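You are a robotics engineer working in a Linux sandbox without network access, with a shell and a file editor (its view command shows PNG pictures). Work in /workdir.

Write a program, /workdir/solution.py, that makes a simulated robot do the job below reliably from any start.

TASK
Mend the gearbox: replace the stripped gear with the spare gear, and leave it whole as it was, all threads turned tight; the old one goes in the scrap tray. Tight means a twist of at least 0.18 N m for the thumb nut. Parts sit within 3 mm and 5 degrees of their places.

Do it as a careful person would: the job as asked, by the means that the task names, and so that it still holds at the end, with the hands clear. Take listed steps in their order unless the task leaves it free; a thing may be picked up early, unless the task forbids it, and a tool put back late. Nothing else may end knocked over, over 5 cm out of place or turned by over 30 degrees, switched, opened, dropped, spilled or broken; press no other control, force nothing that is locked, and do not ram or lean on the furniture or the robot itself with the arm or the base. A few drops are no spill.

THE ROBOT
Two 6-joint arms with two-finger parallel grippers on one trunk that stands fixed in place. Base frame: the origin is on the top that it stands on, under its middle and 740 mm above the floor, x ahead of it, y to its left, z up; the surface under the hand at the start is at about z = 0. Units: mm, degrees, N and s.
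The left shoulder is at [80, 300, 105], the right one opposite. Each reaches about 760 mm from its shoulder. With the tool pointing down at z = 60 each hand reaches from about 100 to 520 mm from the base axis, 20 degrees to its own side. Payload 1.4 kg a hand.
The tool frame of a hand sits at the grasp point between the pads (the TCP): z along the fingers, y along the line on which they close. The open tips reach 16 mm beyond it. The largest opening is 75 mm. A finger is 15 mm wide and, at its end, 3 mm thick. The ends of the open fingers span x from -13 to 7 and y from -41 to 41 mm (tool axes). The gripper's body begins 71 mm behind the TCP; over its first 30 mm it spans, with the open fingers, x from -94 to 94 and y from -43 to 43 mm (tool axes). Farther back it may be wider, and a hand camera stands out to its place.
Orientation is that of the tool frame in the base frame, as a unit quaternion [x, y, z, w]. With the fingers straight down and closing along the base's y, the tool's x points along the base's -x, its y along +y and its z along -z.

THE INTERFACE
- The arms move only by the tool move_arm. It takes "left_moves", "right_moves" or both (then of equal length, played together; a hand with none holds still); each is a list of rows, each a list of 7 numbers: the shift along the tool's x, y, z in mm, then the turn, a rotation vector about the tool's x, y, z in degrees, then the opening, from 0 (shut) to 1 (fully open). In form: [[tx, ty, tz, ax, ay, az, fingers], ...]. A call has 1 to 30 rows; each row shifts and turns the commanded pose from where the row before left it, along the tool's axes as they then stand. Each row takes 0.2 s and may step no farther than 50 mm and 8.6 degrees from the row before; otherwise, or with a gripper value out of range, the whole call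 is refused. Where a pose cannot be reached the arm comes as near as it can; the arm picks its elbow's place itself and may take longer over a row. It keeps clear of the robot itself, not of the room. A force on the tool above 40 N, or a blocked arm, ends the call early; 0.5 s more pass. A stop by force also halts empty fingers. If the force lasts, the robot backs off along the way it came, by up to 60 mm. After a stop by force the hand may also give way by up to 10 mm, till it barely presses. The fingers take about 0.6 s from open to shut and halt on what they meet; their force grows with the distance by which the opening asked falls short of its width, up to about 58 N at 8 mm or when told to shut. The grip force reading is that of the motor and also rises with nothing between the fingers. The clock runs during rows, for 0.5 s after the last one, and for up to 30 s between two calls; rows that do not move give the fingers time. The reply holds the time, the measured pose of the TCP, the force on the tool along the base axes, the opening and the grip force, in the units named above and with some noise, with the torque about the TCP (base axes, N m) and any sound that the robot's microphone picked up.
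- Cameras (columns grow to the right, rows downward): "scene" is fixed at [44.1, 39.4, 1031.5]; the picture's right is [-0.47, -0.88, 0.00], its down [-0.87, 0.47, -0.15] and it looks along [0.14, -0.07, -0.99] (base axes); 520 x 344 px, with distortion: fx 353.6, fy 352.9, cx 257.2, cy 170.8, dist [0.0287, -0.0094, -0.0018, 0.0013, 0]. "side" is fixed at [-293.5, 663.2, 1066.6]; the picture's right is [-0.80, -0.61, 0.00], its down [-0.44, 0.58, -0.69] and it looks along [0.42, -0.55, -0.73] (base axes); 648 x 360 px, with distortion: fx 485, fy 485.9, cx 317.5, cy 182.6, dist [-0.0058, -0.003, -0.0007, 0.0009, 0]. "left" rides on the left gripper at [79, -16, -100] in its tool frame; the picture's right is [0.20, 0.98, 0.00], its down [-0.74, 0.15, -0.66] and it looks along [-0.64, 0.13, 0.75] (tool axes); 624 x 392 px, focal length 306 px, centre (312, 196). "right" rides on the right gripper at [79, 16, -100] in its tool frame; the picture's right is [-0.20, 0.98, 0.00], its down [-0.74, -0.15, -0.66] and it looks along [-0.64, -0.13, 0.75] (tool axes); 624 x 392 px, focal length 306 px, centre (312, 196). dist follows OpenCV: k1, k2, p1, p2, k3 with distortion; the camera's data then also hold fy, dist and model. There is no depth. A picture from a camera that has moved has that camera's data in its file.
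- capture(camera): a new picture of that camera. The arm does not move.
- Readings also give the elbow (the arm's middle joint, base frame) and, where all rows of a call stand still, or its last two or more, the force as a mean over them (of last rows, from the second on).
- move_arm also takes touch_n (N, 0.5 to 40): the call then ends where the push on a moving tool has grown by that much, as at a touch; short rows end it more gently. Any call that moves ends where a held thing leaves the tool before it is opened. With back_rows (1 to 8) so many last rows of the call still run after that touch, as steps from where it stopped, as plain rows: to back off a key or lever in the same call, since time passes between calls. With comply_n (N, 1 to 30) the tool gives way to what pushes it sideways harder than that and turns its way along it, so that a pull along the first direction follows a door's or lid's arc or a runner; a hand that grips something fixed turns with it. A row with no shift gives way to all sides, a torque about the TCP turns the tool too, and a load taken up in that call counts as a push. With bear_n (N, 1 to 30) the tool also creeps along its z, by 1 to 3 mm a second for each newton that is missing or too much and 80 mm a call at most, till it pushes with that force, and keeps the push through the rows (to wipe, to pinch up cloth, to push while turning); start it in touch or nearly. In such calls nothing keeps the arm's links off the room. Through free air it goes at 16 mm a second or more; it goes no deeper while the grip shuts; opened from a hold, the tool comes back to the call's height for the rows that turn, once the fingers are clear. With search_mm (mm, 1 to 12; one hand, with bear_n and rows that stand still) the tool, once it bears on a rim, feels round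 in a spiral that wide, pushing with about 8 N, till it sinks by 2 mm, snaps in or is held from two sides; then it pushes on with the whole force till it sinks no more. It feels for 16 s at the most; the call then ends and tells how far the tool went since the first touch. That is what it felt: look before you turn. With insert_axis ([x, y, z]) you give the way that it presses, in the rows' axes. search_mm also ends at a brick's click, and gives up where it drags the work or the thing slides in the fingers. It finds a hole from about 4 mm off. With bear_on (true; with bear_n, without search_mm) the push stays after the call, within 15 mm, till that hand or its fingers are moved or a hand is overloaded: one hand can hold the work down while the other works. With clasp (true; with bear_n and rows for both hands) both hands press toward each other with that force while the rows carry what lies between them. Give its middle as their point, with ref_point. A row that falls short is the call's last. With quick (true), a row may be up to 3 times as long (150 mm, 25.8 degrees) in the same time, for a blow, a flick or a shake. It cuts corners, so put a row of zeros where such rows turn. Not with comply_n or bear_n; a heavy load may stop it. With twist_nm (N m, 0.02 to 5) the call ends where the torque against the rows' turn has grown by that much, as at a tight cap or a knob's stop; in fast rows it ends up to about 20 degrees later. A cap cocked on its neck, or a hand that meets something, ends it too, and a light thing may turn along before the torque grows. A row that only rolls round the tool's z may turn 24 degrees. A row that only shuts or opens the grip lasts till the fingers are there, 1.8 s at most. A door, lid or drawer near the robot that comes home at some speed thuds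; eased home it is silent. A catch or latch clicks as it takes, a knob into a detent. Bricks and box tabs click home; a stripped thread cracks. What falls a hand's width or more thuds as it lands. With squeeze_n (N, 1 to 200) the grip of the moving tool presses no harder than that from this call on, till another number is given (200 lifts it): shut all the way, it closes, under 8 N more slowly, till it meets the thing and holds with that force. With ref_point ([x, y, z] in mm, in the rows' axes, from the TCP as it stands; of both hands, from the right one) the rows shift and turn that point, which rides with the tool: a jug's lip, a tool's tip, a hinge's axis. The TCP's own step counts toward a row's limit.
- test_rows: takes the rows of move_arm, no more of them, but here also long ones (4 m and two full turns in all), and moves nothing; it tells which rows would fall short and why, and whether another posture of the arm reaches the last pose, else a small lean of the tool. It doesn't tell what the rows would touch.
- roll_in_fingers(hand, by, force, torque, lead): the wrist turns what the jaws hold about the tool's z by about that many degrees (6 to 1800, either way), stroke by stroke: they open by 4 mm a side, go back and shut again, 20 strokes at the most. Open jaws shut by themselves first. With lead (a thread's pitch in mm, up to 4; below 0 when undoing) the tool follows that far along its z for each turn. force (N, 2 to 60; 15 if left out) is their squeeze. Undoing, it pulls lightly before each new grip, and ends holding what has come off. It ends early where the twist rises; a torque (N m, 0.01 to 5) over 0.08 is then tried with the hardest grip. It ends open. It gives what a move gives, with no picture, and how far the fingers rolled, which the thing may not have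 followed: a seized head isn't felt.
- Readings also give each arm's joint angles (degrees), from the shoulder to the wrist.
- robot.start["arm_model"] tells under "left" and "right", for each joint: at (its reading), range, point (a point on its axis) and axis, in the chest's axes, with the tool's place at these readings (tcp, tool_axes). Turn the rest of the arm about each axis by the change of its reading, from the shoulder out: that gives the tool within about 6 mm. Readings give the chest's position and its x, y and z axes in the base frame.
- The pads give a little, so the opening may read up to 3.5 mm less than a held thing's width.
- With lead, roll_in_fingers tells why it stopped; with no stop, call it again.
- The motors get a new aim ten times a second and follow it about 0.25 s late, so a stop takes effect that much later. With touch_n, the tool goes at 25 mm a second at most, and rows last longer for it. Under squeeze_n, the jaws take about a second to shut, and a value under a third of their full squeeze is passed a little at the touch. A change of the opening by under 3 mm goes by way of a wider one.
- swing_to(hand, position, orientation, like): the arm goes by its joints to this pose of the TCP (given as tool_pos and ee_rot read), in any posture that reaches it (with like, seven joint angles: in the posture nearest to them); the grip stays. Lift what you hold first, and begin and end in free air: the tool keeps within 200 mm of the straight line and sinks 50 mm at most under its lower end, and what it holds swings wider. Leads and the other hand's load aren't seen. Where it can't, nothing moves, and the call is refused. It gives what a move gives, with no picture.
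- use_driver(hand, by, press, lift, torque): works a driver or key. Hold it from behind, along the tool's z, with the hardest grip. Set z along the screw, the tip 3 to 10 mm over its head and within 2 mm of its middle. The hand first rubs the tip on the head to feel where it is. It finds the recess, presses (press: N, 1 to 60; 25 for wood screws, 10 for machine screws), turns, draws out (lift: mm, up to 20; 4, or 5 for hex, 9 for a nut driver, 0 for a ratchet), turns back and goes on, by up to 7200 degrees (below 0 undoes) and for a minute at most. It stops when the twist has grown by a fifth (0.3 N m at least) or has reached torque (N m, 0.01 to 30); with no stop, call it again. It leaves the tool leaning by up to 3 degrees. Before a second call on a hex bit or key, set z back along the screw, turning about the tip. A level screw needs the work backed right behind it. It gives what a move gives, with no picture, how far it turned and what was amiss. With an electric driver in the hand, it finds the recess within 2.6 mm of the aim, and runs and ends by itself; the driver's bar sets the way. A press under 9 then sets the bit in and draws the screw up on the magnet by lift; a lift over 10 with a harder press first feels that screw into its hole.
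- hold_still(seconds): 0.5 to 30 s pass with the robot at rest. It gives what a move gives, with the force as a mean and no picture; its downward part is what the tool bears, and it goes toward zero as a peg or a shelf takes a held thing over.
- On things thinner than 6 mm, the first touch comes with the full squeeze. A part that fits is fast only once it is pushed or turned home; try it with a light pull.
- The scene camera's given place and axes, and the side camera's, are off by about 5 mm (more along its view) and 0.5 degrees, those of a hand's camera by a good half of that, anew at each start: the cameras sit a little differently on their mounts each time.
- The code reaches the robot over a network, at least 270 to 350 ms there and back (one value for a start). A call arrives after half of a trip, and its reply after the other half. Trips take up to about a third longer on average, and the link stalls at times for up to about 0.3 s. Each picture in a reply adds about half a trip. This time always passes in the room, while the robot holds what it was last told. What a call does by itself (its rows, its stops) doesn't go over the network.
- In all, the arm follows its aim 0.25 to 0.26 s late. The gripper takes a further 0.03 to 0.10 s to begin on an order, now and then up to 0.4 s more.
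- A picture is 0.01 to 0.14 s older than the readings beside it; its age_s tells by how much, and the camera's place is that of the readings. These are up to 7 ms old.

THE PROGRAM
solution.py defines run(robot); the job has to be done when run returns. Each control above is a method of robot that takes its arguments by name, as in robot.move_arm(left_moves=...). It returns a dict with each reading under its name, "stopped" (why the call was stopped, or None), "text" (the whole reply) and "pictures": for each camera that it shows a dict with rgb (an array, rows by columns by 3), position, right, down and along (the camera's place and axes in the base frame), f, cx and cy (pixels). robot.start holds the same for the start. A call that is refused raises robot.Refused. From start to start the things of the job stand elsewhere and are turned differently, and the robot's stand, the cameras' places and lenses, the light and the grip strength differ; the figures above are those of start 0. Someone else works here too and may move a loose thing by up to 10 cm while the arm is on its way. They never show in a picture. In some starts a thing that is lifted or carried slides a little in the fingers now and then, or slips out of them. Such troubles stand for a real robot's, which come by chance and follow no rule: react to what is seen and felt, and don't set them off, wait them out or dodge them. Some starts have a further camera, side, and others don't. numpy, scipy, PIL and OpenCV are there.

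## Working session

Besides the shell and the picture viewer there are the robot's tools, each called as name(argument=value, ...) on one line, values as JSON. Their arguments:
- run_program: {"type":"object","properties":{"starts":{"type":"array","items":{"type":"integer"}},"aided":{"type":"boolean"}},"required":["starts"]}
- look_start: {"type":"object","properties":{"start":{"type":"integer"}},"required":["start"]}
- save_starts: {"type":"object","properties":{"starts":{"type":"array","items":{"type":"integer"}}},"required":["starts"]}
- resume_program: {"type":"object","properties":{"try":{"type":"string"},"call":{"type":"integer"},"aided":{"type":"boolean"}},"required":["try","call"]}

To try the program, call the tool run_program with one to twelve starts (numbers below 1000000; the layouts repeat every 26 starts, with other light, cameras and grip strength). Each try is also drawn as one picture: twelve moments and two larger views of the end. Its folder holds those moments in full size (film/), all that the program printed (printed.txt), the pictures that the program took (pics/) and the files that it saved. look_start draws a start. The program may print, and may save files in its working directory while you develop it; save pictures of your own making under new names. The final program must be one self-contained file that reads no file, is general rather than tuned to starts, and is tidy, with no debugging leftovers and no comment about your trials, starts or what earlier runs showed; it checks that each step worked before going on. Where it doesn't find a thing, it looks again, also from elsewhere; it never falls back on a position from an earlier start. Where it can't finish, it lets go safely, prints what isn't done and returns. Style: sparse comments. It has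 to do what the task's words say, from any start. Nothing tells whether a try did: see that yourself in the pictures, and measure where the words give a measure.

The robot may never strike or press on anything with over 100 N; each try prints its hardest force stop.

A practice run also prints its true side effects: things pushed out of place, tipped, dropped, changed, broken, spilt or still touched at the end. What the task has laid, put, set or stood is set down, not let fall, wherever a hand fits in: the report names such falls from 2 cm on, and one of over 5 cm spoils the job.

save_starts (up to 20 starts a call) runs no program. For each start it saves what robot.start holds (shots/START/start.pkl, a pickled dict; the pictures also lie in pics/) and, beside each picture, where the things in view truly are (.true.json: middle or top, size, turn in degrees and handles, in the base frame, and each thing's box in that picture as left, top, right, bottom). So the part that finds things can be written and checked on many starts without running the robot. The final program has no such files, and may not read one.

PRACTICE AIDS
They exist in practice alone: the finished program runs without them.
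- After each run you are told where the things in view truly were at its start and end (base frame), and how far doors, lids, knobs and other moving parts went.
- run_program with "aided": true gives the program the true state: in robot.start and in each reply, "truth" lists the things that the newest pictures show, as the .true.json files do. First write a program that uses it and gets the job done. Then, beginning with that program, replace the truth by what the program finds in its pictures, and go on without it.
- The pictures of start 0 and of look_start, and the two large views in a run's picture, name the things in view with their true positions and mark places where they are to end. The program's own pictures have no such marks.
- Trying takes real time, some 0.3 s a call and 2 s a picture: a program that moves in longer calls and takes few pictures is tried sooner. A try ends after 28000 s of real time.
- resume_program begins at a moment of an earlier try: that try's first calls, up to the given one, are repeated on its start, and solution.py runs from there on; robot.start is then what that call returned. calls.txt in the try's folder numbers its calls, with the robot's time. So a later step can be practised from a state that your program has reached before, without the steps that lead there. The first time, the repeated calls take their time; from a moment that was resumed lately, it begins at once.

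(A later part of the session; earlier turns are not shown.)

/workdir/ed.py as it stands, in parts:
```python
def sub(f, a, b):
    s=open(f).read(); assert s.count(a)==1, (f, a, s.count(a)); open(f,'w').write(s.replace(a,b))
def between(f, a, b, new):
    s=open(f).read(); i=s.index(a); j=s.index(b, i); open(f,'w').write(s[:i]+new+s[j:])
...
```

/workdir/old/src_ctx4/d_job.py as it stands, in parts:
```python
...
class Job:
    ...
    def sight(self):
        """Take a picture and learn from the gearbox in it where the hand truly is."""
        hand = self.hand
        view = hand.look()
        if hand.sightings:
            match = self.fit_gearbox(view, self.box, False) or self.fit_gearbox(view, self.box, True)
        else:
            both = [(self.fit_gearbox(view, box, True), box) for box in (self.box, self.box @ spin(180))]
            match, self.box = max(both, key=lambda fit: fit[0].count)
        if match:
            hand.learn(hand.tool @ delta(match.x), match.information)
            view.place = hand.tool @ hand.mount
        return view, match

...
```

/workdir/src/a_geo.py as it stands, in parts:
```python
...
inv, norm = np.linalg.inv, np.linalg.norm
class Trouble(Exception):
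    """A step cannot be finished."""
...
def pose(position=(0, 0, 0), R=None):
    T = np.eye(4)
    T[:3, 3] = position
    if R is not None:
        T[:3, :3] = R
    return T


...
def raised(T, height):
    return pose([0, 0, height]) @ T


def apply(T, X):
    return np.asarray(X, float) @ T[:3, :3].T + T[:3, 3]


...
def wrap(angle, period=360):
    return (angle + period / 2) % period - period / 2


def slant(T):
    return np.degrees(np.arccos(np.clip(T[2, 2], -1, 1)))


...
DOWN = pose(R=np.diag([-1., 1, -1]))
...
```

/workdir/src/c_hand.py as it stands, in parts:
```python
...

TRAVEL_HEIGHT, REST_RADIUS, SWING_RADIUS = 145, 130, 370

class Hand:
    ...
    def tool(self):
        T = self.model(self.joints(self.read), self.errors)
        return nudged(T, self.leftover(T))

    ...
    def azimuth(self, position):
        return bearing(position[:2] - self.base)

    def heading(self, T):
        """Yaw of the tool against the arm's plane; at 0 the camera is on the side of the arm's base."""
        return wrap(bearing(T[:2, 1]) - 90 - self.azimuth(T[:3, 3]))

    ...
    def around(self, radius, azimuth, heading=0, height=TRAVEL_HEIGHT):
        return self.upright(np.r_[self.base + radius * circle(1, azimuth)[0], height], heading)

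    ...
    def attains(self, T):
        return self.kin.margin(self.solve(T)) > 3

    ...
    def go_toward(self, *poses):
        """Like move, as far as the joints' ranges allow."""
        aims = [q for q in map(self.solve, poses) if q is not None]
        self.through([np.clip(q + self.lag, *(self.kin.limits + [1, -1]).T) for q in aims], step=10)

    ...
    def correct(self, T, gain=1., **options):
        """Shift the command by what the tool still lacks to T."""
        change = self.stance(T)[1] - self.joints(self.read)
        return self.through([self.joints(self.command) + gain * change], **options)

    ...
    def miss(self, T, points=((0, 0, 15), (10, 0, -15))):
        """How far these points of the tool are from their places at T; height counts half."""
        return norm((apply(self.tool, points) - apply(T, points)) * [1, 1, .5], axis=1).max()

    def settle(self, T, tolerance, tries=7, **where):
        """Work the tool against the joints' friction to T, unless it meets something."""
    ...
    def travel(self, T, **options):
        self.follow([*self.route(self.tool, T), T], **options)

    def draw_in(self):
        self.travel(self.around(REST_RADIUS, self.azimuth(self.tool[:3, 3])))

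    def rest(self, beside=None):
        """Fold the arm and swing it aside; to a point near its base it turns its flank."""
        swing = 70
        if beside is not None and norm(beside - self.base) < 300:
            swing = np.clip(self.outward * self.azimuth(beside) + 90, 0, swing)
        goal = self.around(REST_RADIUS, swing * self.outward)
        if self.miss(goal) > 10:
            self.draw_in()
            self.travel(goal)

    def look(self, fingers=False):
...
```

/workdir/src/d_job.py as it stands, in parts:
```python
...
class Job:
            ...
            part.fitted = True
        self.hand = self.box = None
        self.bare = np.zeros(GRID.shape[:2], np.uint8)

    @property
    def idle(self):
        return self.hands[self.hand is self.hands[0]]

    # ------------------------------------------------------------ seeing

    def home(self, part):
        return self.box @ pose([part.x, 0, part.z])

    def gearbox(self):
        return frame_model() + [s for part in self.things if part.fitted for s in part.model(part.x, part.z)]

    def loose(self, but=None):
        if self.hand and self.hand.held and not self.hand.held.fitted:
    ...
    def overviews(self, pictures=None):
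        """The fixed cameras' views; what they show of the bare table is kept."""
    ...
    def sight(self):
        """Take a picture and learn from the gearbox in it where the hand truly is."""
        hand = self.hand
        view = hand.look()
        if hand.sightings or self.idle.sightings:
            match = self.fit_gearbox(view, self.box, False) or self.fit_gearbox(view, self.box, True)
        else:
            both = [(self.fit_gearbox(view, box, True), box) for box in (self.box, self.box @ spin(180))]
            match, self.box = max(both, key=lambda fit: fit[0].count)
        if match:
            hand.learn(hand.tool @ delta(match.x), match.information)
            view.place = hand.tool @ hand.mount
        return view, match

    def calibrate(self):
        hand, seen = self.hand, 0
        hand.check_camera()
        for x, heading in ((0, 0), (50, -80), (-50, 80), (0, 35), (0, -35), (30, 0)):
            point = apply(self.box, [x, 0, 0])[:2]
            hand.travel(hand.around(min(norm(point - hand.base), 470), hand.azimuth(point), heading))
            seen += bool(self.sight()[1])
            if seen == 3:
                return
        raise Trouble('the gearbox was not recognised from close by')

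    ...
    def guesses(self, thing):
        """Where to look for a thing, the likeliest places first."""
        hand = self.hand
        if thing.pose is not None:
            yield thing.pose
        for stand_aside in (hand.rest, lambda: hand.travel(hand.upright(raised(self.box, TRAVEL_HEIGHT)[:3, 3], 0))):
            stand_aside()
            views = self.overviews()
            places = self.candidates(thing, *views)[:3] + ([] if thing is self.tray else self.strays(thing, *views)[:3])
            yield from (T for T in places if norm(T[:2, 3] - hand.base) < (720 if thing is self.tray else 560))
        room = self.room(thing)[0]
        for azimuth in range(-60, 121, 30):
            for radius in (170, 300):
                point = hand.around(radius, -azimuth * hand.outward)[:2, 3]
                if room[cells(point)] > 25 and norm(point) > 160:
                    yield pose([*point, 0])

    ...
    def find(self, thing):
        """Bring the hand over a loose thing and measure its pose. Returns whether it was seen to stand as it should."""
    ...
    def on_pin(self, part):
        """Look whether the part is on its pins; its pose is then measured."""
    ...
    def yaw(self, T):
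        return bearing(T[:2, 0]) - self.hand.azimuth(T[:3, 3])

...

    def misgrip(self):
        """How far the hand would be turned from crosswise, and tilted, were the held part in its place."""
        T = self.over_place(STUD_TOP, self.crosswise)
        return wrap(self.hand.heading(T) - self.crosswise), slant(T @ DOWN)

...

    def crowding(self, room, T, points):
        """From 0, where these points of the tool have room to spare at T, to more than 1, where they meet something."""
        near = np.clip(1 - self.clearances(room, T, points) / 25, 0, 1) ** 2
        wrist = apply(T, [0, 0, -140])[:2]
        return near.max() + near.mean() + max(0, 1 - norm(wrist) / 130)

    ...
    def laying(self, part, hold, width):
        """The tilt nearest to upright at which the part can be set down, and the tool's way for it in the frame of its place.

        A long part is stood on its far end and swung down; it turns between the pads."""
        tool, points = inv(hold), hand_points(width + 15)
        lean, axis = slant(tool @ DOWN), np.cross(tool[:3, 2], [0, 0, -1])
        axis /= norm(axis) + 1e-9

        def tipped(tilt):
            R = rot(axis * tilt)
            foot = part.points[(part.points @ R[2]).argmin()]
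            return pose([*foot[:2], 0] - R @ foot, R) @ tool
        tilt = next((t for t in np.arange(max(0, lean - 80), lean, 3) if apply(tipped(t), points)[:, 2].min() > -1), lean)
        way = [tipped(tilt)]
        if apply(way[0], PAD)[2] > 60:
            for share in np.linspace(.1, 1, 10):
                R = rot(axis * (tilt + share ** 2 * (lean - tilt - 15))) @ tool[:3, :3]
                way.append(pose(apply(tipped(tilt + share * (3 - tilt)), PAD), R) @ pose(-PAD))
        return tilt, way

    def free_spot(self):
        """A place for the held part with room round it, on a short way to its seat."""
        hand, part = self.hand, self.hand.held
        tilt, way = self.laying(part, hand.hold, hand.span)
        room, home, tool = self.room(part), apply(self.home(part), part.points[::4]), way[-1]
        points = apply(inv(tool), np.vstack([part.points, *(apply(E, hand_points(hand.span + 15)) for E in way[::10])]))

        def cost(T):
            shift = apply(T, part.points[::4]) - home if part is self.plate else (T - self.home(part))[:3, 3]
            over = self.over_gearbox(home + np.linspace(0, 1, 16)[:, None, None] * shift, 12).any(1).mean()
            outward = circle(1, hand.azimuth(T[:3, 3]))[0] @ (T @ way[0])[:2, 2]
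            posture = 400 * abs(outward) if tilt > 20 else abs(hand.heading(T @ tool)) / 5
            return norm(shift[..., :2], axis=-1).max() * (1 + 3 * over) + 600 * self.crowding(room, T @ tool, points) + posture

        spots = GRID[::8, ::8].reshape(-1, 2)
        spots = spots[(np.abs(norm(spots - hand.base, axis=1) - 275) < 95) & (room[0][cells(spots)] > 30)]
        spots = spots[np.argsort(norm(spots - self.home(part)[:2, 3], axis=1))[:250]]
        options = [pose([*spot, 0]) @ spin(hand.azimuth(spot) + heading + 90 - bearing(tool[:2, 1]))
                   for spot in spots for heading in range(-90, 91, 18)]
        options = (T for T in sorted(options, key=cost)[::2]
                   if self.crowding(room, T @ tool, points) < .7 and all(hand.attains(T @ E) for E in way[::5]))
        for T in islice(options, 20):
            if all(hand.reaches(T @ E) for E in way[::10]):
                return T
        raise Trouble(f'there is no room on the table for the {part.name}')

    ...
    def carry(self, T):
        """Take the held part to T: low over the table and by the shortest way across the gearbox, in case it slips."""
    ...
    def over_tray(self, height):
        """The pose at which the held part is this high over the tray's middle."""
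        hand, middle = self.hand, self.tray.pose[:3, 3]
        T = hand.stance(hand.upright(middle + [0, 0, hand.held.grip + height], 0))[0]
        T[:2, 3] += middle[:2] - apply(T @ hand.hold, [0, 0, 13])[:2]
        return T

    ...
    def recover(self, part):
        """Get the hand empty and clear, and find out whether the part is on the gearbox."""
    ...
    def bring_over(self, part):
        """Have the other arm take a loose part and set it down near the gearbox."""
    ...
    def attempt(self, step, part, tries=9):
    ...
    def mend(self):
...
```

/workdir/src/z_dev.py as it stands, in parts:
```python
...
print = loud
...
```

```bash
cd /workdir && sed -n 481,951p src/d_job.py
```

```text
        hand.held, hand.hold, part.failed_grasps = part, inv(hand.tool) @ part.pose, []

    def let_go(self):
        hand = self.hand
        part, hand.held = hand.held, None
        part.pose = hand.tool @ hand.hold
        hand.grip(hand.span + 15)

    def lower(self, T, limit):
        """Go down from T till the held part stands on something, but no more than limit."""
        hand, top = self.hand, T[2, 3]
        while hand.tool[2, 3] > top - limit:
            before = hand.tool[2, 3]
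            hand.move(raised(T, before - top - 7), step=2.5)
            if hand.tool[2, 3] > before - 1.5:
                hand.move(raised(T, hand.tool[2, 3] - top - 2))
                return
        raise Trouble(f'there is nothing under the {hand.held.name} to set it on')

    def park(self):
        hand, part = self.hand, self.hand.held
        for _ in range(3):
            place = self.free_spot()
            tilt, way = self.laying(part, hand.hold, hand.span)
            self.carry(raised(place @ way[0], 34))
            if not tilt and self.check_hold(hand.look()):
                way = self.laying(part, hand.hold, hand.span)[1]
            if way[1:]:
                hand.move(*[raised(place @ E, 14) for E in way], step=12, turn=5)
                hand.hold = inv(way[-1])
            self.lower(raised(place @ way[-1], 14), 45)
            if hand.tool[2, 3] < way[-1][2, 3] + 10:
                self.let_go()
                back = hand.tool @ pose([0, 0, -20])
                hand.go_toward(back, raised(back, 15))
                if not tilt:
                    self.recognise(part, hand.look(), part.pose)
                return
            self.bare[norm(GRID - place[:2, 3], axis=2) < 40] = 0
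        raise Trouble(f'the {part.name} could not be set down')

    def approach(self, part):
        """The best heading and lean at which the arm gets to a part that stands upright, or None."""
        hand, headings = self.hand, self.roomiest(part.pose[:2, 3], part)
        room, points = self.room(part, wary=False), hand_points(part.width + 15)
        if part is self.plate:
            usual = self.crosswise + self.yaw(part.pose) - self.yaw(self.box)
            headings += [heading for heading in wrap(usual + np.array([0, 180])) if abs(heading) < 105]
            headings.sort(key=lambda heading: abs(wrap(heading - usual, 180)) + abs(wrap(heading - usual)) / 6)
        for lean, heading in product((0, 15, -15, 30, -30), headings):
            T = self.grasp_pose(part, part.pose, heading, lean)
            with suppress(OutOfReach):
                if self.clearances(room, hand.stance(T)[0], points).min() > 3 and hand.reaches(T):
                    return heading, lean
        return None

    def take_up(self, part, way):
        hand, T = self.hand, self.grasp_pose(part, part.pose, *way)
        part.failed_grasps.append(T)
        hand.travel(raised(T, 50), opening=(part.width + 15) / 75)
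        for height, tolerance in ((20, 1), (0, .6), (0, .6)):
            view = hand.look()
            if not any(self.measure(part, view, [4, 4, 3, tilt, tilt, 3], 14) for tilt in (.3, 6)):
                raise Trouble(f'the {part.name} is no longer where it was seen')
            T = self.grasp_pose(part, part.pose, *way)
            hand.settle(raised(T, height), tolerance)
        self.close_on(part)
        hand.move(raised(T, 25), step=8)
        self.check_hold(hand.look())

    def any_grasp(self, part):
        """For a part that lies anyhow: the tool's pose in its frame, the hold that results, and the width; or None."""
        hand, room, options = self.hand, self.room(part, wary=False), []
        grasps = [grasp for solid in part.solids for grasp in solid.grasps()]
        for (jaws, width), roll, skew, lift in product(grasps, range(0, 360, 10), (0, -20, 20), (0, 3, 6)):
            square, wide = raised(part.pose @ jaws @ pose(R=rot([0, roll, 0])), lift), hand_points(width + 15)
            T = square @ pose(R=rot([skew, 0, 0])) @ pose(-PAD)
            if slant(T @ DOWN) > 55 or (apply(T, wide)[:, 2] < np.clip(-wide[:, 2] / 6, 1, 12)).any():
                continue
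            tool, hold = inv(part.pose) @ T, pose(PAD) @ inv(square) @ part.pose
            fingers = np.vstack([apply(tool, wide), apply(inv(hold), hand_points(width + 5))])
            fingers = fingers[norm(fingers - jaws[:3, 3], axis=1) < 50]
            pads = [apply(tool, [PAD + [0, k * (width / 2 - 1.5), z] for z in range(-10, 5, 2)]) for k in (1, -1)]
            if self.fits(room, T, wide) and all(map(part.contains, pads)) and not part.contains(fingers):
                cost = max(10, self.laying(part, hold, width)[0]) + lift ** 2 + abs(skew) + slant(T @ DOWN) / 8 - width / 5
                cost += 250 * self.crowding(room, T, wide) ** 3 + 50 * max(0, -T[2, 0])
                cost += 30 * sum(norm(gap(T, failed)[3:]) < 40 for failed in part.failed_grasps)
                options.append((cost, tool, hold, width))
        options = (option[1:] for option in sorted(options, key=lambda option: option[0])
                   if all(hand.attains(raised(part.pose @ option[1], height)) for height in (0, 60)))
        return next((grasp for grasp in islice(options, 25) if hand.reaches(part.pose @ grasp[0])), None)

    def any_shove(self, part):
        """The tool's way for pushing a part out of a corner with the shut fingers."""
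        hand, room, points, options = self.hand, self.room(part, wary=False), hand_points(0), []
        X, middle = apply(part.pose, part.points), apply(part.pose, part.middle)
        leans = [np.eye(3)] + [rot([*(lean * axis), 0]) for lean in (20, 35) for axis in circle(8, bearing(self.box[:2, 0]))]
        for (x, y), aside, height in product(circle(24, bearing(part.pose[:2, 0])), (0, -7, 7), (7, 10)):
            ahead, tip = np.array([x, y, 0]), np.r_[middle[:2] + [-y * aside, x * aside], height]
            freedom = [self.clearances(room, pose(distance * ahead), X).clip(0, 30).mean() for distance in (0, 25, 50, 70)]
            in_line = X[(np.abs(np.cross(X - tip, ahead)[:, 2]) < 6) & (X[:, 2] > height + 2)]
            gain = np.mean(freedom[1:]) - freedom[0]
            if gain < 1 or not len(in_line):
                continue
            tip += ahead * (((in_line - tip) @ ahead).min() - 12)
            for lean, heading in product(leans, range(-90, 91, 30)):
                R = lean @ hand.upright(tip, heading)[:3, :3]
                way = [pose(tip + distance * ahead, R) @ pose([0, 0, -14]) for distance in range(0, 81, 20)]
                if all(self.fits(room, T, points) for T in way) and not part.contains(apply(inv(part.pose) @ way[0], points)):
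                    crowding = max(self.crowding(room, T, points) for T in way)
                    options.append((250 * crowding ** 3 + slant(way[0] @ DOWN) / 4 + abs(aside) + height - 3 * gain, way))
        ways = (way for _, way in sorted(options, key=lambda option: option[0]) if all(map(hand.attains, way)))
        for way in islice(ways, 15):
            if all(map(hand.reaches, way[::4])):
                return way
        raise OutOfReach(f'the {part.name} lies where the fingers do not get at it')

    def shove(self, part):
        hand, way = self.hand, self.any_shove(part)
        hand.travel(raised(way[0], 115), opening=0)
        hand.move(raised(way[0], 25))
        self.sight()
        hand.settle(raised(way[0], 12), 2, 4)
        hand.move(*way, step=5, touch_n=14)
        hand.go_toward(nudged(hand.tool, np.r_[gap(way[1], way[0])[:3] / 2, 0, 0, 0]), raised(hand.tool, 40))
        part.pose = nudged(part.pose, gap(way[1], way[-1]))

    def rescue(self, part):
        """Take a part that has fallen over or into a tight place, and set it down in the open, nearer to upright."""
        hand, back, grasp = self.hand, pose([0, 0, -22]), self.any_grasp(part)
        if grasp is None:
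            return self.shove(part)
        tool, hold, width = grasp
        part.failed_grasps.append(part.pose @ tool)
        hand.travel(raised(part.pose @ tool @ back, 110), opening=(width + 15) / 75)
        hand.move(raised(part.pose @ tool @ back, 10))
        for _ in range(2):
            hand.settle(part.pose @ tool @ back, 1.5, 4)
            if not self.track(part, hand.look()):
                raise Trouble(f'the {part.name} is no longer where it was seen')
        if not hand.correct(part.pose @ tool, step=4, touch_n=10):
            hand.settle(part.pose @ tool, 1.2, 3)
        self.close_on(part, width)
        hand.hold = hand.hold @ tool @ hold
        hand.move(raised(hand.tool, 25), step=8)
        self.park()

    def set_right(self, part):
        """See that a loose part stands on the table where the fingers get at it. Returns the approach."""
        for _ in range(7):
            way = self.find(part) and part.pose[2, 3] < 20 and len(part.failed_grasps) % 3 < 2 and self.approach(part)
            if way:
                return way
            self.rescue(part)
        raise Trouble(f'the {part.name} could not be set upright')

    def fetch(self, part):
        """Take up a loose part; if the grip is of no use for fitting it, set it down elsewhere and take it anew."""
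        for _ in range(3):
            self.take_up(part, self.set_right(part))
            turn, tilt = self.misgrip()
            if part is self.old or abs(turn) < 35 and tilt < 8:
                return
            self.park()
        raise Trouble(f'there is no good grip on the {part.name}')

    def take_out(self, part):
        hand = self.hand
        T = self.grasp_pose(part, part.pose, self.crosswise)
        hand.travel(raised(T, 22), opening=(part.width + 13) / 75)
        self.sight()
        hand.settle(raised(T, 12), 1)
        hand.settle(T, .6)
        self.sight()
        hand.settle(T, .6)
        self.close_on(part)
        lift = STUD_TOP + 10 - part.pose[2, 3]
        hand.move(*[raised(T, height) for height in np.linspace(0, lift, int(lift / 4))[1:]], step=3)
        if self.height() < STUD_TOP + 1:
            hand.move(T, step=3)
            raise Trouble(f'the {part.name} sticks')
        part.fitted = False
        self.check_hold(self.sight()[0])

    def pick(self, part):
        if not part.fitted:
            self.fetch(part)
        elif part in self.nuts:
            self.unscrew(part)
        else:
            self.take_out(part)

    # ------------------------------------------------------------ the thumb nuts

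    def stroke(self, nut, first, last, press=0, **options):
        """Swing the hand round the nut from one heading to another; a nut that is held follows its thread."""
        hand = self.hand
        lead = PITCH / 360 if hand.held else 0
        way = [self.grasp_pose(nut, raised(nut.pose, lead * (heading - first) - press), heading)
               for heading in np.linspace(first, last, int(abs(last - first) / 17) + 2)[1:]]
        stopped = hand.move(*way, turn=20, quick=True, **options)
        reached = hand.heading(hand.tool) if stopped else last
        nut.pose = raised(nut.pose, max(lead * (reached - first), NUT_SEAT - nut.pose[2, 3]))
        return reached, stopped

    def grip_nut(self, nut, heading):
        hand = self.hand
        hand.travel(raised(self.grasp_pose(nut, nut.pose, heading), 20), opening=(nut.width + 16) / 75)
        self.sight()
        hand.settle(raised(self.grasp_pose(nut, nut.pose, heading), 12), 2.5)
        self.close_round(nut, heading)

    def close_round(self, nut, heading):
        if self.hand.settle(self.grasp_pose(nut, nut.pose, heading), 1.2) > 3.5:
            raise Trouble('the fingers do not get round the thumb nut')
        self.close_on(nut)

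    def regrip(self, nut, first, last):
        hand = self.hand
        hand.held = None
        hand.move(self.grasp_pose(nut, nut.pose, first))
        hand.grip(nut.width + 16)
        self.stroke(nut, first, last, press=-1)
        self.close_round(nut, last)

    def pull_off(self, nut, heading):
        for pull, rise in ((11, 4.5), (18, 9)):
            self.hand.move(self.grasp_pose(nut, raised(nut.pose, pull), heading), step=6)
            if self.height() < nut.pose[2, 3] + rise:
                return False
        nut.fitted = False
        return True

    def unscrew(self, nut):
        """At the end of its thread the nut stops turning and has to be pulled off."""
        self.grip_nut(nut, -STROKE)
        for _ in range(16):
            near_end = nut.pose[2, 3] > NUT_SEAT + 3
            heading, _ = self.stroke(nut, -STROKE, STROKE, **(dict(twist_nm=.2) if near_end else {}))
            if near_end and self.pull_off(nut, heading):
                return
            self.regrip(nut, heading, -STROKE)
        raise Trouble('a thumb nut does not come off')

    def tighten(self, nut, start):
        """Turn on in small steps with the full grip. The twist that is read includes the wrist's friction."""
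        hand, twists = self.hand, np.zeros(0)
        hand.grip(0, squeeze_n=200)
        for heading in np.arange(start - 3, max(start - 52, -STROKE - 5), -3):
            hand.move(self.grasp_pose(nut, nut.pose, heading))
            twists = np.r_[twists, hand.reading('wrist_torque')[2]]
            if twists[-1] > .7 or (twists > .3).sum() > 6 and (twists > .45).sum() > 1:
                return True
        return False

    def screw(self, nut, heading):
        hand = self.hand
        for _ in range(16):
            press = 2 if nut.pose[2, 3] > NUT_SEAT + 4 else 0
            heading, stopped = self.stroke(nut, heading, -STROKE, press, twist_nm=.25)
            if stopped and self.tighten(nut, heading):
                hand.move(self.grasp_pose(nut, nut.pose, hand.heading(hand.tool)))
                return
            self.regrip(nut, hand.heading(hand.tool), STROKE)
            heading = STROKE
        raise Trouble('a thumb nut does not get tight')

    # ------------------------------------------------------------ fitting

    def over_place(self, height, heading, offset=(0, 0)):
        part = self.hand.held
        goal = self.box @ pose([part.x + offset[0], offset[1], height])
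        return goal @ inv(self.hand.hold) if part is self.plate else self.grasp_pose(part, goal, heading)

    def thread_on(self, top, depth, heading):
        """Bring the held part down till its pins, whose tops are at this height, are that deep in its holes."""
        hand, part = self.hand, self.hand.held
        holes = [[x - part.x, 0, 0] for x in STUDS] if part is self.plate else [[0, 0, 0]]
        self.carry(self.over_place(top + 12, heading))
        for offset in [(0, 0), (0, 0), *(1.3 * circle(5))]:
            for clear in (12, 8):
                self.check_hold(self.sight()[0])
                hand.settle(self.over_place(top + clear, heading, offset), .8, 4, points=apply(hand.hold, holes))
            if not self.check_hold(self.sight()[0]):
                raise Trouble(f'the {part.name} was not recognised in the fingers')
            for _ in range(14):
                height = self.height()
                if height < top - depth:
                    part.pose, part.fitted = raised(self.home(part), height - part.z), True
                    return
                off = hand.miss(self.over_place(height, heading, offset), apply(hand.hold, holes))
                step = .6 if height > top and height - top < 3 * off else 2.2
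                hand.correct(self.over_place(height - min(step, 7 - hand.strain()), heading, offset), step=2)
            hand.move(self.over_place(top + 12, heading), step=4)
        raise Trouble(f'the {part.name} does not go onto its pins')

    def push(self, heading):
        """Lower the held part toward its seat till it gets there or meets something."""
        seat = self.hand.held.z
        while True:
            before = self.height()
            self.hand.move(self.over_place(max(before - 8, seat - 5), heading), step=2.5)
            if self.height() < seat + 1 or self.height() > before - 1.5:
                return self.height() < seat + 1.5

    def mesh(self, heading):
        """Twist the gear to and fro under a light push till it has sunk into the teeth on both sides."""
        turn = first_mesh = 0
        for following in (5, 10, 15, 8, 0, -5, -10, -15, -22, -12, 0, 12, 22, 10, 0):
            if self.push(heading + turn):
                break
            if self.height() > DECK + 7.2:
                first_mesh = following
            turn = following
            self.hand.move(self.over_place(self.height() - 6, heading + turn), turn=1.5)
        self.hand.move(self.over_place(DECK - 3, heading + first_mesh), turn=2)

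    # ------------------------------------------------------------ the steps

    def remove(self, part):
        if part.fitted:
            self.pick(part)
            self.park()
        else:
            self.set_right(part)

    def over_tray(self, height):
        """The pose at which the held part is this high over the tray's middle."""
        hand, middle = self.hand, self.tray.pose[:3, 3]
        T = hand.stance(hand.upright(middle + [0, 0, hand.held.grip + height], 0))[0]
        T[:2, 3] += middle[:2] - apply(T @ hand.hold, [0, 0, 13])[:2]
        return T

    def in_tray(self):
        plan = self.hand.look().plan('brown', 18)
        inside = (np.abs(apply(inv(self.tray.pose), np.dstack([GRID, plan]))[..., :2]) < [60, 50]).all(2)
        return (plan & inside).sum() * GRID_STEP ** 2 > 500

    def scrap(self, gear):
        self.idle.rest(beside=self.tray.pose[:2, 3])
        self.find(self.tray)
        if gear.fitted or not self.in_tray():
            self.pick(gear)
            self.lay_in_tray()
        self.hand.draw_in()
        self.idle.rest()

    def lay_in_tray(self):
        hand = self.hand
        for _ in range(3):
            self.carry(self.over_tray(45))
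            if self.measure(self.tray, hand.look(), [6, 6, 4, .3, .3, 4], 20):
                break
            self.find(self.tray)
        else:
            raise Trouble('the scrap tray is no longer where it was seen')
        T = self.over_tray(24)
        hand.move(raised(T, 21), T)
        self.lower(T, 40)
        if self.height() > self.tray.pose[2, 3] + 22:
            hand.move(raised(T, 40))
            raise Trouble('the stripped gear does not go down into the tray')
        self.let_go()
        hand.move(raised(hand.tool, 60))
        if not self.in_tray():
            raise Trouble('the stripped gear is not in the tray')

    def install(self, part):
        hand, heading = self.hand, self.crosswise
        if part.fitted and self.seated(part):
            return
        self.pick(part)
        if part is self.plate:
            self.thread_on(STUD_TOP, 3, heading)
            self.push(heading)
        else:
            self.thread_on(SHAFT_TOP, 4, heading)
            self.mesh(heading)
        if not self.leave_seated(part):
            raise Trouble(f'the {part.name} is not down on its seat')

    def fasten(self, nut):
        if nut.fitted:
            heading = STROKE
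            self.grip_nut(nut, heading)
        else:
            heading = self.crosswise
            self.fetch(nut)
            self.thread_on(STUD_TOP, 1.5, heading)
        self.screw(nut, heading)
        if not self.leave_seated(nut):
            if nut.fitted:
                self.unscrew(nut)
            raise Trouble('a thumb nut got tight above its seat')

    def recover(self, part):
        """Get the hand empty and clear, and find out whether the part is on the gearbox."""
        hand = self.hand
        if hand.held and hand.held.fitted:
            self.let_go()
        if hand.held:
            self.park()
        else:
            hand.grip(part.width + 15)
            hand.go_toward(raised(hand.tool, 25))
            self.on_pin(part)

    def bring_over(self, part):
        """Have the other arm take a loose part and set it down near the gearbox."""
        self.hand.rest()
        self.hand = self.idle
        try:
            if len(self.hand.sightings) < 3:
                self.calibrate()
            self.take_up(part, self.set_right(part))
            self.park()
        finally:
            self.withdraw()
            self.hand = self.idle

    def attempt(self, step, part, tries=9):
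        out_of_reach = 0
        for count in range(tries):
            try:
                if count:
                    self.recover(part)
                if out_of_reach > 1 and not part.fitted:
                    out_of_reach = 0
                    self.bring_over(part)
                return step(part)
            except Trouble as trouble:
                out_of_reach += isinstance(trouble, OutOfReach)
                print(f'{trouble}; {"trying again" if count < tries - 1 else "giving up"}')
        raise Trouble(f'the {part.name} could not be handled')

    def mend(self):
        steps = [(self.remove, nut, 'take off a thumb nut') for nut in self.nuts]
        steps += [(self.remove, self.plate, 'lift off the bearing plate'), (self.scrap, self.old, 'scrap the stripped gear'),
                  (self.install, self.spare, 'fit the spare gear'), (self.install, self.plate, 'put the bearing plate back')]
        steps += [(self.fasten, nut, 'tighten a thumb nut') for nut in self.nuts[::-1]]
        try:
            self.survey()
            for part in self.things:
                if part.fitted:
                    part.pose = self.home(part)
            while steps:
                self.attempt(*steps[0][:2])
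                steps.pop(0)
        except Trouble as trouble:
            print(f'Stopped: {trouble}. Not done: {", ".join(step[2] for step in steps)}.')
        if self.hand:
            self.withdraw()

    def withdraw(self):
        hand = self.hand
        with suppress(Trouble):
            if hand.held:
                self.recover(hand.held)
        with suppress(Trouble):
            if hand.held:
                self.lower(hand.tool, 160)
        try:
            if hand.held:
                self.let_go()
            hand.rest()
        except Trouble as trouble:
            print(f'The hand could not be withdrawn: {trouble}.')


def run(robot):
    Job(robot).mend()
```

```bash
cd /workdir && cat src/z_dev.py src/zz_drop.py ed.py mk.sh t32.py t33.py
```

```text
import pickle, os, sys, time, traceback
np.set_printoptions(precision=2, suppress=True, linewidth=200)
LOG = []; TXT = []
class Spy:
    def __init__(s, robot):
        s.r = robot; s.start = robot.start; s.Refused = robot.Refused; s.calls = 0; s.truth = robot.start.get('truth'); s.clock = robot.start['clock']
    def __getattr__(s, name):
        def call(**kw):
            r = getattr(s.r, name)(**kw); s.calls += 1; s.clock = r.get('clock', s.clock)
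            if r.get('truth'): s.truth = r['truth']
            e = dict(call=s.calls, name=name, kw=kw, r={k: v for k, v in r.items() if k != 'pictures'}, where=[f.name for f in traceback.extract_stack()[-16:-1] if f.name != 'g'])
            if r.get('pictures'): e['r']['pictures'] = {k: dict(p, rgb=cv2.imencode('.png', p['rgb'])[1]) for k, p in r['pictures'].items()}
            j = JOB[0]
            if j and j.hand:
                h = next((h for h in j.hands if h.side == kw.get('camera')), j.hand)
                if name == 'capture': e.update(tool=h.tool, mount=h.mount, width=h.width, table=h.table, box=j.box, hold=h.hold, held=h.held and j.things.index(h.held), parts=[(p.pose, p.fitted) for p in j.things])
            LOG.append(e)
            extra = [l for l in r['text'].split('\n') if l and not l.startswith(('left_', 'right_', 'chest', 'clock', 'stops so', 'right joints', 'left joints'))]
            if extra and name not in ('capture', 'test_rows'): (say if any(w in str(extra) for w in ('twist', 'torque grew', 'left the tool')) else loud)('  !!', extra)
            return r
        return call
JOB = [None]; SPY = [None]; real_print = print
def say(*a): TXT.append(' '.join(map(str, (f'[{SPY[0].calls} {SPY[0].clock:.0f}s]', *a))))
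def loud(*a):
    if not SPY[0]: return real_print(*a)
    say(*a); real_print(TXT[-1][:150])
print = loud
def true(name, near=None):
    ts = [t for t in SPY[0].truth or [] if t['name'] == name]
    if near is not None: ts.sort(key=lambda t: norm(np.array(t['centre'][:2]) - near[:2]))
    return ts and (ts[0]['centre'], ts[0]['yaw'], ts[0]['tilt'])
def trace(cls, name, show, before=None):
    f = getattr(cls, name)
    def g(self, *a, **k):
        if before and SPY[0]: before(self, *a, **k)
        r = f(self, *a, **k); s = SPY[0] and show(self, r, *a, **k)
        if s is not None: say(name, *s)
        return r
    g.__name__ = name
    setattr(cls, name, g)
def snapshot(job):
    ix = lambda o, L: next((i for i, p in enumerate(L) if p is o), None)
    return pickle.dumps(dict(hands=[{k: v for k, v in h.__dict__.items() if k not in ('kin', 'robot', 'reply', 'held')} | dict(kin=h.kin.__dict__, held=ix(h.held, job.things), reply={k: v for k, v in h.reply.items() if k != 'pictures'}) for h in job.hands],
        hand=ix(job.hand, job.hands), parts=[{k: v for k, v in p.__dict__.items() if k not in ('model', 'solids', 'points', 'middle', 'colours')} for p in job.things], rest={k: v for k, v in job.__dict__.items() if isinstance(v, (np.ndarray, int, float, str, tuple))} | dict(cameras=job.cameras)))
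def save(job):
    os.makedirs('states', exist_ok=True); import zlib
    open(f'states/{SPY[0].calls}.pkl', 'wb').write(zlib.compress(snapshot(job))); STATES[SPY[0].calls] = zlib.compress(snapshot(job))
STATES = {}
def load(robot, run, call):
    import zlib
    st = pickle.loads(zlib.decompress(pickle.load(open(f'/workdir/runs/{run}/states.pkl', 'rb'))[call])); shot = pickle.load(open('/workdir/shots/0/start.pkl', 'rb'))
    class R: start = shot
    job = Job(R); job.robot = robot
    for h, d in zip(job.hands, st['hands']):
        h.kin.__dict__.update(d.pop('kin')); h.__dict__.update(d); h.robot = robot; h.held = None if h.held is None else job.things[h.held]
    job.hand = None if st['hand'] is None else job.hands[st['hand']]
    for p, d in zip(job.things, st['parts']): p.__dict__.update({k: v for k, v in d.items() if k not in ('patch', 'width', 'grip')})
    job.__dict__.update(st['rest'])
    return job
def save(job):
    import zlib; STATES[SPY[0].calls] = zlib.compress(snapshot(job))
def dump():
    pickle.dump(LOG, open('log.pkl', 'wb')); pickle.dump(STATES, open('states.pkl', 'wb')); open('trace.txt', 'w').write('\n'.join(TXT) + '\n')
def begin(label):
    def before(s, *a, **k): save(s); say('==', label, *[p.name for p in a if isinstance(p, Thing)])
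    return before
for name in ('bring_over', 'remove', 'scrap', 'install', 'fasten', 'recover', 'park', 'find', 'screw', 'rescue'): trace(Job, name, lambda *a, **k: None, begin(name))
trace(Job, 'sight', lambda s, r, *a, **k: (f'{r[1].share:.2f} {r[1].count}', r[1].x))
trace(Job, 'measure', lambda s, r, p, *a, **k: (p.name, bool(r), f'{r.share:.2f} {r.count}', r.x, *([] if p.pose is None else [p.pose[:3, 3], f'tilt {slant(p.pose):.1f}', true(p.name, p.pose[:3, 3])])))
trace(Hand, 'settle', lambda s, r, *a, **k: (f'{r:.2f}', s.lag))
trace(Hand, 'check_camera', lambda s, r: (s.mount[:3, 3], s.table))
trace(Job, 'close_on', lambda s, r, p, *a: (p.name, s.hand.width, s.hand.reading('grasp_force'), s.hand.hold[:3, 3]))
trace(Job, 'stroke', lambda s, r, n, *a, **k: s.hand.held and ((s.hand.tool @ s.hand.hold)[:3, 3] - n.pose[:3, 3], s.hand.reading('wrist_force'), s.hand.reading('wrist_torque')[2], s.hand.width))
trace(Job, 'pull_off', lambda s, r, n, h: (r, (s.hand.tool @ s.hand.hold)[:3, 3] - n.pose[:3, 3], true('thumb nut', n.pose[:3, 3])))
trace(Job, 'tighten', lambda s, r, n, h: (r, round(h), round(s.hand.heading(s.hand.tool)), s.hand.reading('wrist_torque')[2], n.pose[2, 3].round(1)))
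trace(Job, 'push', lambda s, r, h: (r, round(h), s.height().round(1), s.hand.reading('wrist_force')))
trace(Job, 'thread_on', lambda s, r, *a: (s.height().round(1), s.hand.reading('wrist_force')))
trace(Job, 'lower', lambda s, r, *a: (apply(s.hand.tool @ s.hand.hold, s.hand.held.points)[:, 2].min().round(1), s.hand.reading('wrist_force'), s.hand.tool[:3, 3], f'{slant(s.hand.tool @ DOWN):.0f}'))
trace(Job, 'free_spot', lambda s, r, *a: (r[:3, 3], round(s.laying(s.hand.held, s.hand.hold, s.hand.span)[0])))
trace(Job, 'make_out', lambda s, r, p, point: (p.name, r, point, *([apply(p.pose, p.middle), round(slant(p.pose)), true(p.name, p.pose[:3, 3])] if r else [])))
trace(Job, 'track', lambda s, r, p, v: (r, apply(p.pose, p.middle), true(p.name, p.pose[:3, 3])))
trace(Job, 'inverted', lambda s, r, p, v: (p.name, true(p.name, p.pose[:3, 3])) if r else None)
trace(Job, 'in_tray', lambda s, r: (r,))
trace(Job, 'any_shove', lambda s, r, p: (apply(inv(s.box), r[0][:3, 3]), apply(inv(s.box), r[-1][:3, 3]), round(slant(r[0] @ DOWN)), s.hand.solve(r[0])))
trace(Job, 'any_grasp', lambda s, r, p: r and (f'w {r[2]:.0f} lean {slant(p.pose @ r[0] @ DOWN):.0f} cam {(p.pose @ r[0])[2, 0]:.1f} heading {s.hand.heading(p.pose @ r[0]):.0f}', apply(inv(r[1]), PAD), s.hand.solve(p.pose @ r[0])))
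trace(Job, 'approach', lambda s, r, p: (p.pose[:2, 3], r))
trace(Job, 'survey', lambda s, r: (s.box[:2, 3], bearing(s.box[:2, 0]).round(1), s.spare.pose[:2, 3], s.tray.pose[:2, 3], s.hand.errors))
def run(robot):
    robot = SPY[0] = Spy(robot); job = JOB[0] = Job(robot)
    try: job.mend(); loud('end')
    finally: dump()
def revive(robot, run, call):
    """State at an arbitrary call: the last saved one, with the commands since replayed."""
    first = max(s for s in pickle.load(open(f'/workdir/runs/{run}/states.pkl', 'rb')) if s <= call); job = load(robot, run, first)
    for e in pickle.load(open(f'/workdir/runs/{run}/log.pkl', 'rb'))[first:call]:
        if 'parts' in e:
            for p, (T, f) in zip(job.things, e['parts']): p.pose, p.fitted = T, f
        for h in job.hands:
            if e['name'] == 'move_arm' and h.side + '_moves' in e['kw']:
                h.reply = e['r']
                for row in e['kw'][h.side + '_moves']: h.command = h.command @ delta(np.array(row[:6])); h.opening = row[6]
                if e['r']['stopped']: h.command = h.read
    return job


import random
DROP = dict(left=None, high=True, count={})
LIMIT = {'thumb nut': 4, 'spare gear': 2, 'bearing plate': 2, 'stripped gear': 1}
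_getattr = Spy.__getattr__
def __getattr__(s, name):
    call = _getattr(s, name)
    if name != 'move_arm': return call
    def move(**kw):
        job = JOB[0]; h = job.hand; key = h and h.side + '_moves'
        if h and not h.held: DROP['left'] = None
        if not (h and DROP['left'] is not None and key in kw and h.held and not h.held.fitted and kw[key][-1][6] == 0): return call(**kw)
        rows, T = [list(r) for r in kw[key]], h.command
        for k, row in enumerate(rows):
            T = T @ delta(row[:6]); X = (h.tool @ inv(h.read) @ T @ h.hold)[:3, 3]
            if (X[2] > 50) == DROP['high']: DROP['left'] -= 1
            if DROP['left'] < 0: break
        else: return call(**kw)
        DROP['left'] = None; name = h.held.name; k = max(k - 1, 0); DROP['count'][name] = DROP['count'].get(name, 0) + 1
        rows = (rows + [[0] * 7] * 6)[:min(k + 6, 30)]; rows = [list(r) for r in rows]
        for row in rows[k:k + 2]: row[6] = (h.width + 4) / 75
        r = call(**{**kw, key: rows}); r = dict(s.hold_still(seconds=2)); s.capture(camera='scene')
        others = [t.pose[:3, 3] if not t.fitted else job.home(t)[:3, 3] for t in job.things if t.name == name and t is not h.held and t.pose is not None]
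        ts = [t for t in s.truth if t['name'] == name and all(norm(t['centre'][:2] - o[:2]) > 16 for o in others)]
        loud('DROP', name, apply(inv(job.box), X).round().astype(int), '->', *([apply(inv(job.box), ts[0]['centre']).round().astype(int), ts[0]['tilt']] if ts else ['unseen']))
        r['stopped'] = 'the held thing left the tool'
        return r
    return move
Spy.__getattr__ = __getattr__
def arm(job, T):
    name = job.hand.held.name
    if DROP['count'].get(name, 0) < LIMIT[name] and 'rescue' not in [f.name for f in traceback.extract_stack()] and random.random() < .6:
        DROP.update(high=True, left=random.randint(0, 14))
trace(Job, 'carry', lambda *a: None, arm)
_run = run
def run(robot):
    random.seed(int(robot.start['pictures']['scene']['rgb'].sum()))
    _run(robot)
def sub(f, a, b):
    s=open(f).read(); assert s.count(a)==1, (f, a, s.count(a)); open(f,'w').write(s.replace(a,b))
def between(f, a, b, new):
    s=open(f).read(); i=s.index(a); j=s.index(b, i); open(f,'w').write(s[:i]+new+s[j:])
J='src/d_job.py'; H='src/c_hand.py'; V='src/b_vis.py'; G='src/a_geo.py'; Z='src/z_dev.py'
#!/bin/bash
cat /workdir/src/[a-y]_*.py "$@" > /workdir/solution.py
from ev import *
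import zlib, time
from multiprocessing import Pool
C=pickle.load(open('old/cases34.pkl','rb'))
def one(k):
    c=C[k]; st=pickle.load(open(f"runs/{c['run']}/states.pkl",'rb')); job=load(None,c['run'],max(s for s in st if s<=c['call']))
    e=c['views'][0]; h=job.hand=job.hands[e['kw']['camera']=='right']; h.held=None
    for p,(T,f) in zip(job.things,e['parts']): p.pose,p.fitted=T,f
    parts=[p for p in job.things if p.name==c['name']]
    part=min(parts,key=lambda p: 1e5*p.fitted + (0 if p.pose is None or slant(p.pose)>5 or p.pose[2,3]==0 else 1e3) )
    views=[]
    for e in c['views']:
        p=e['r']['pictures'][e['kw']['camera']]; v=View(dict(p,rgb=cv2.imdecode(p['rgb'],1)), e['tool']@e['mount'], e['table']); v.hide_hand(e['mount'],e['width']); views.append(v)
    it=iter(views); h.look=lambda: next(it); job.hover=lambda *a: None
    t=time.time(); ok=job.make_out(part,c['point']); off=apply(job.box,[OUTPUT_SHAFT,0,0])[:2]-c['pin']['centre'][:2]
    s=f"{k} {c['run']} {c['call']} {c['name'][-5:]} {ok} {time.time()-t:.0f}s "
    if ok:
        X=apply(part.pose,part.points); mid=apply(part.pose,(part.points.max(0)+part.points.min(0))/2)
        s+=f"tilt {slant(part.pose):.0f} "+(f"true {c['truth']['tilt']} err {(mid-np.r_[off,0]-c['truth']['centre']).round()}" if c['truth'] else 'FALSE')
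        if c['truth'] and (abs(slant(part.pose)-c['truth']['tilt'])>15 or norm(mid-np.r_[off,0]-c['truth']['centre'])>9): s+=' <<<<'
    else: s+='MISSED' if c['truth'] else ''
    return s
if __name__=='__main__':
    for s in Pool(os.cpu_count()).imap(one, [int(a) for a in sys.argv[1:]] or range(len(C))): real_print(s)
from t32 import *
def show(k):
    c=C[k]; st=pickle.load(open(f"runs/{c['run']}/states.pkl",'rb')); job=load(None,c['run'],max(s for s in st if s<=c['call']))
    e=c['views'][0]; h=job.hand=job.hands[e['kw']['camera']=='right']; h.held=None
    for p,(T,f) in zip(job.things,e['parts']): p.pose,p.fitted=T,f
    part=min([p for p in job.things if p.name==c['name']],key=lambda p: 1e5*p.fitted + (0 if p.pose is None or slant(p.pose)>5 or p.pose[2,3]==0 else 1e3) )
    views=[]
    for e in c['views']:
        p=e['r']['pictures'][e['kw']['camera']]; v=View(dict(p,rgb=cv2.imdecode(p['rgb'],1)), e['tool']@e['mount'], e['table']); v.hide_hand(e['mount'],e['width']); views.append(v)
    it=iter(views); h.look=lambda: next(it); job.hover=lambda *a: None
    ok=job.make_out(part,c['point']); ims=[]
    for v in views:
        Ls=job.layers(part,v); im=v.rgb.astype(np.uint8).copy(); ev=np.uint8(127+127*np.clip(np.dstack([Ls[1],Ls[-1]/2,Ls[0]]),-1,1))
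        T=part.pose if ok else pose([*c['point'],0])
        if ok:
            for s in part.solids: cv2.polylines(im,[cv2.convexHull(np.int32(v.pixels(inv(v.place)@part.pose,s.corners)))],True,(0,255,0),1)
        x,y=np.clip(v.pixels(inv(v.place)@T,part.middle[None])[0].astype(int),[150,120],[624-150,392-120])
        ims+=[im[y-120:y+120,x-150:x+150],ev[y-120:y+120,x-150:x+150]]
    return ims
lg.sheet([i for k in sys.argv[1:] for i in show(int(k))],6)
```

```bash
cd /workdir && cp -r src old/src_ctx6 && python - <<'EOF'
from ed import *
# 1, 5
sub(J, """            posture = 400 * abs(outward) if tilt > 20 else abs(hand.heading(T @ tool)) / 5
""", """            posture = 400 * abs(outward) if tilt > 20 else abs(hand.heading(T @ tool)) / 5
            if part is self.plate and not tilt:
                posture += 4 * max(0, abs(self.plate_heading(T)) - 80)
""")
sub(J, """        spots = spots[np.argsort(""", """        spots = spots[norm(spots - self.tray.pose[:2, 3], axis=1) > 110]
        spots = spots[np.argsort(""")
sub(J, """    def misgrip(self):""", """    def plate_heading(self, T):
        \"\"\"The heading at which the plate at T has to be taken for the hand to be crosswise when it is fitted.\"\"\"
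        return wrap(self.crosswise + self.yaw(T) - self.yaw(self.box))

    def misgrip(self):""")
sub(J, "            usual = self.crosswise + self.yaw(part.pose) - self.yaw(self.box)\n", "            usual = self.plate_heading(part.pose)\n")
# 2, 8
sub(J, """        if not hand.correct(part.pose @ tool, step=4, touch_n=10):
            hand.settle(part.pose @ tool, 1.2, 3)
""", """        if hand.settle(part.pose @ tool @ pose([0, 0, -11]), 1.5, 3) < 5:
            hand.settle(part.pose @ tool, 1.2, 3)
""")
sub(J, """        hand.travel(raised(part.pose @ tool @ back, 110), opening=(width + 15) / 75)
""", """        height = next((z for z in (110, 85, 60) if hand.attains(raised(part.pose @ tool @ back, z))), 35)
        hand.travel(raised(part.pose @ tool @ back, height), opening=(width + 15) / 75)
""")
sub(J, "touch_n=14", "touch_n=24")
# 3
sub(J, """        tilt = next((t for t in np.arange(max(0, lean - 80), lean, 3) if apply(tipped(t), points)[:, 2].min() > -1), lean)
""", """        tilt = next((t for t in np.arange(max(0, lean - 80), lean, 3) if self.off_table(tipped(t), points, -1)), lean)
""")
sub(J, """            if slant(T @ DOWN) > 55 or (apply(T, wide)[:, 2] < np.clip(-wide[:, 2] / 6, 1, 12)).any():
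""", """            if slant(T @ DOWN) > 55 or not self.off_table(T, wide, 1):
""")
sub(J, """    def crowding(self, room, T, points):""", """    @staticmethod
    def off_table(T, points, least):
        return (apply(T, points)[:, 2] > np.clip(-points[:, 2] / 6, least, 12)).all()

    def crowding(self, room, T, points):""")
sub(J, "if hand.tool[2, 3] < way[-1][2, 3] + 10:", "if hand.tool[2, 3] < way[-1][2, 3] + 10 + slant(way[-1] @ DOWN) / 8:")
# 4, 7
between(J, "    def bring_over(self, part):", "    def mend(self):", '''    def attempt(self, step, part, tries=9):
        hemmed_in = False
        for count in range(tries):
            try:
                if count:
                    self.recover(part)
                if hemmed_in:
                    self.stand_back()
                    self.overviews()
                return step(part)
            except Trouble as trouble:
                hemmed_in = isinstance(trouble, OutOfReach)
                print(f'{trouble}; {"trying again" if count < tries - 1 else "giving up"}')
        raise Trouble(f'the {part.name} could not be handled')

''')
sub(J, "if hand.sightings or self.idle.sightings:", "if hand.sightings:")
sub(J, "hand.travel(hand.around(min(norm(point - hand.base), 470), hand.azimuth(point), heading))", "hand.travel(hand.around(norm(point - hand.base), hand.azimuth(point), heading))")
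sub(Z, "('bring_over', ", "(")
# 6
sub(J, """    # ------------------------------------------------------------ seeing
""", """    def stand_back(self):
        self.hand.rest()
        self.idle.rest()

    # ------------------------------------------------------------ seeing
""")
sub(J, "for stand_aside in (hand.rest, lambda", "for stand_aside in (self.stand_back, lambda")
sub(H, """    def rest(self, beside=None):
        \"\"\"Fold the arm and swing it aside; to a point near its base it turns its flank.\"\"\"
        swing = 70
        if beside is not None and norm(beside - self.base) < 300:
            swing = np.clip(self.outward * self.azimuth(beside) + 90, 0, swing)
        goal = self.around(REST_RADIUS, swing * self.outward)
        if self.miss(goal) > 10:
            self.draw_in()
            self.travel(goal)
""", """    def rest(self, swing=REST_SWING):
        \"\"\"Fold the arm and swing it aside.\"\"\"
        goal = self.around(REST_RADIUS, swing * self.outward)
        if self.miss(goal) > 15:
            self.draw_in()
            self.travel(goal)

    def make_way(self, point):
        \"\"\"Turn the folded arm's flank to a point near its base, so that the other hand gets there.\"\"\"
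        if norm(point - self.base) < 300:
            self.rest(np.clip(self.outward * self.azimuth(point) + 90, 0, REST_SWING))
""")
sub(H, "TRAVEL_HEIGHT, REST_RADIUS, SWING_RADIUS = 145, 130, 370", "TRAVEL_HEIGHT, REST_RADIUS, REST_SWING, SWING_RADIUS = 145, 130, 70, 370")
sub(J, """        self.idle.rest(beside=self.tray.pose[:2, 3])
        self.find(self.tray)
""", """        self.find(self.tray)
""")
sub(J, """        for _ in range(3):
            self.carry(self.over_tray(45))
""", """        for _ in range(3):
            self.idle.make_way(self.tray.pose[:2, 3])
            self.carry(self.over_tray(45))
""")
sub(J, """        with suppress(OutOfReach):
            hand.travel(hand.around(min([radius""", """        self.idle.make_way(point)
        with suppress(OutOfReach):
            hand.travel(hand.around(min([radius""")
sub(J, """            hand.go_toward(raised(hand.tool, 25))
            self.on_pin(part)
""", """            with suppress(OutOfReach):
                hand.go_toward(raised(hand.tool, 25))
            self.on_pin(part)
""")
EOF
grep -n "calibrate" -A8 old/src_v1/d_job.py | sed -n 1,40p; ls runs/034 | head; ls runs/034/* | head -30
```

```text
114:        self.calibrate()
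115-        views = sorted(views + self.overviews(), key=lambda view: view.place[2, 2])
116-        for thing in (self.tray, self.spare):
117-            thing.pose = next(iter(self.candidates(thing, *views)), None)
118-            if thing.pose is None or thing is self.spare:
119-                self.find(thing)
120-            self.bare |= norm(GRID - thing.pose[:2, 3], axis=2) < .75 * thing.patch[2] + 10
121-
122-    def fit_gearbox(self, view, box, wide):
--
146:    def calibrate(self):
147-        hand, seen = self.hand, 0
148-        for x, heading in ((0, 0), (50, -80), (-50, 80), (0, 35), (0, -35), (30, 0)):
149-            hand.travel(hand.upright(apply(self.box, [x, 0, TRAVEL_HEIGHT]), heading))
150-            seen += bool(self.sight()[1])
151-            if seen == 3:
152-                return
153-        raise Trouble('the gearbox was not recognised from close by')
154-ls: cannot access 'runs/034': No such file or directory
ls: cannot access 'runs/034/*': No such file or directory
```

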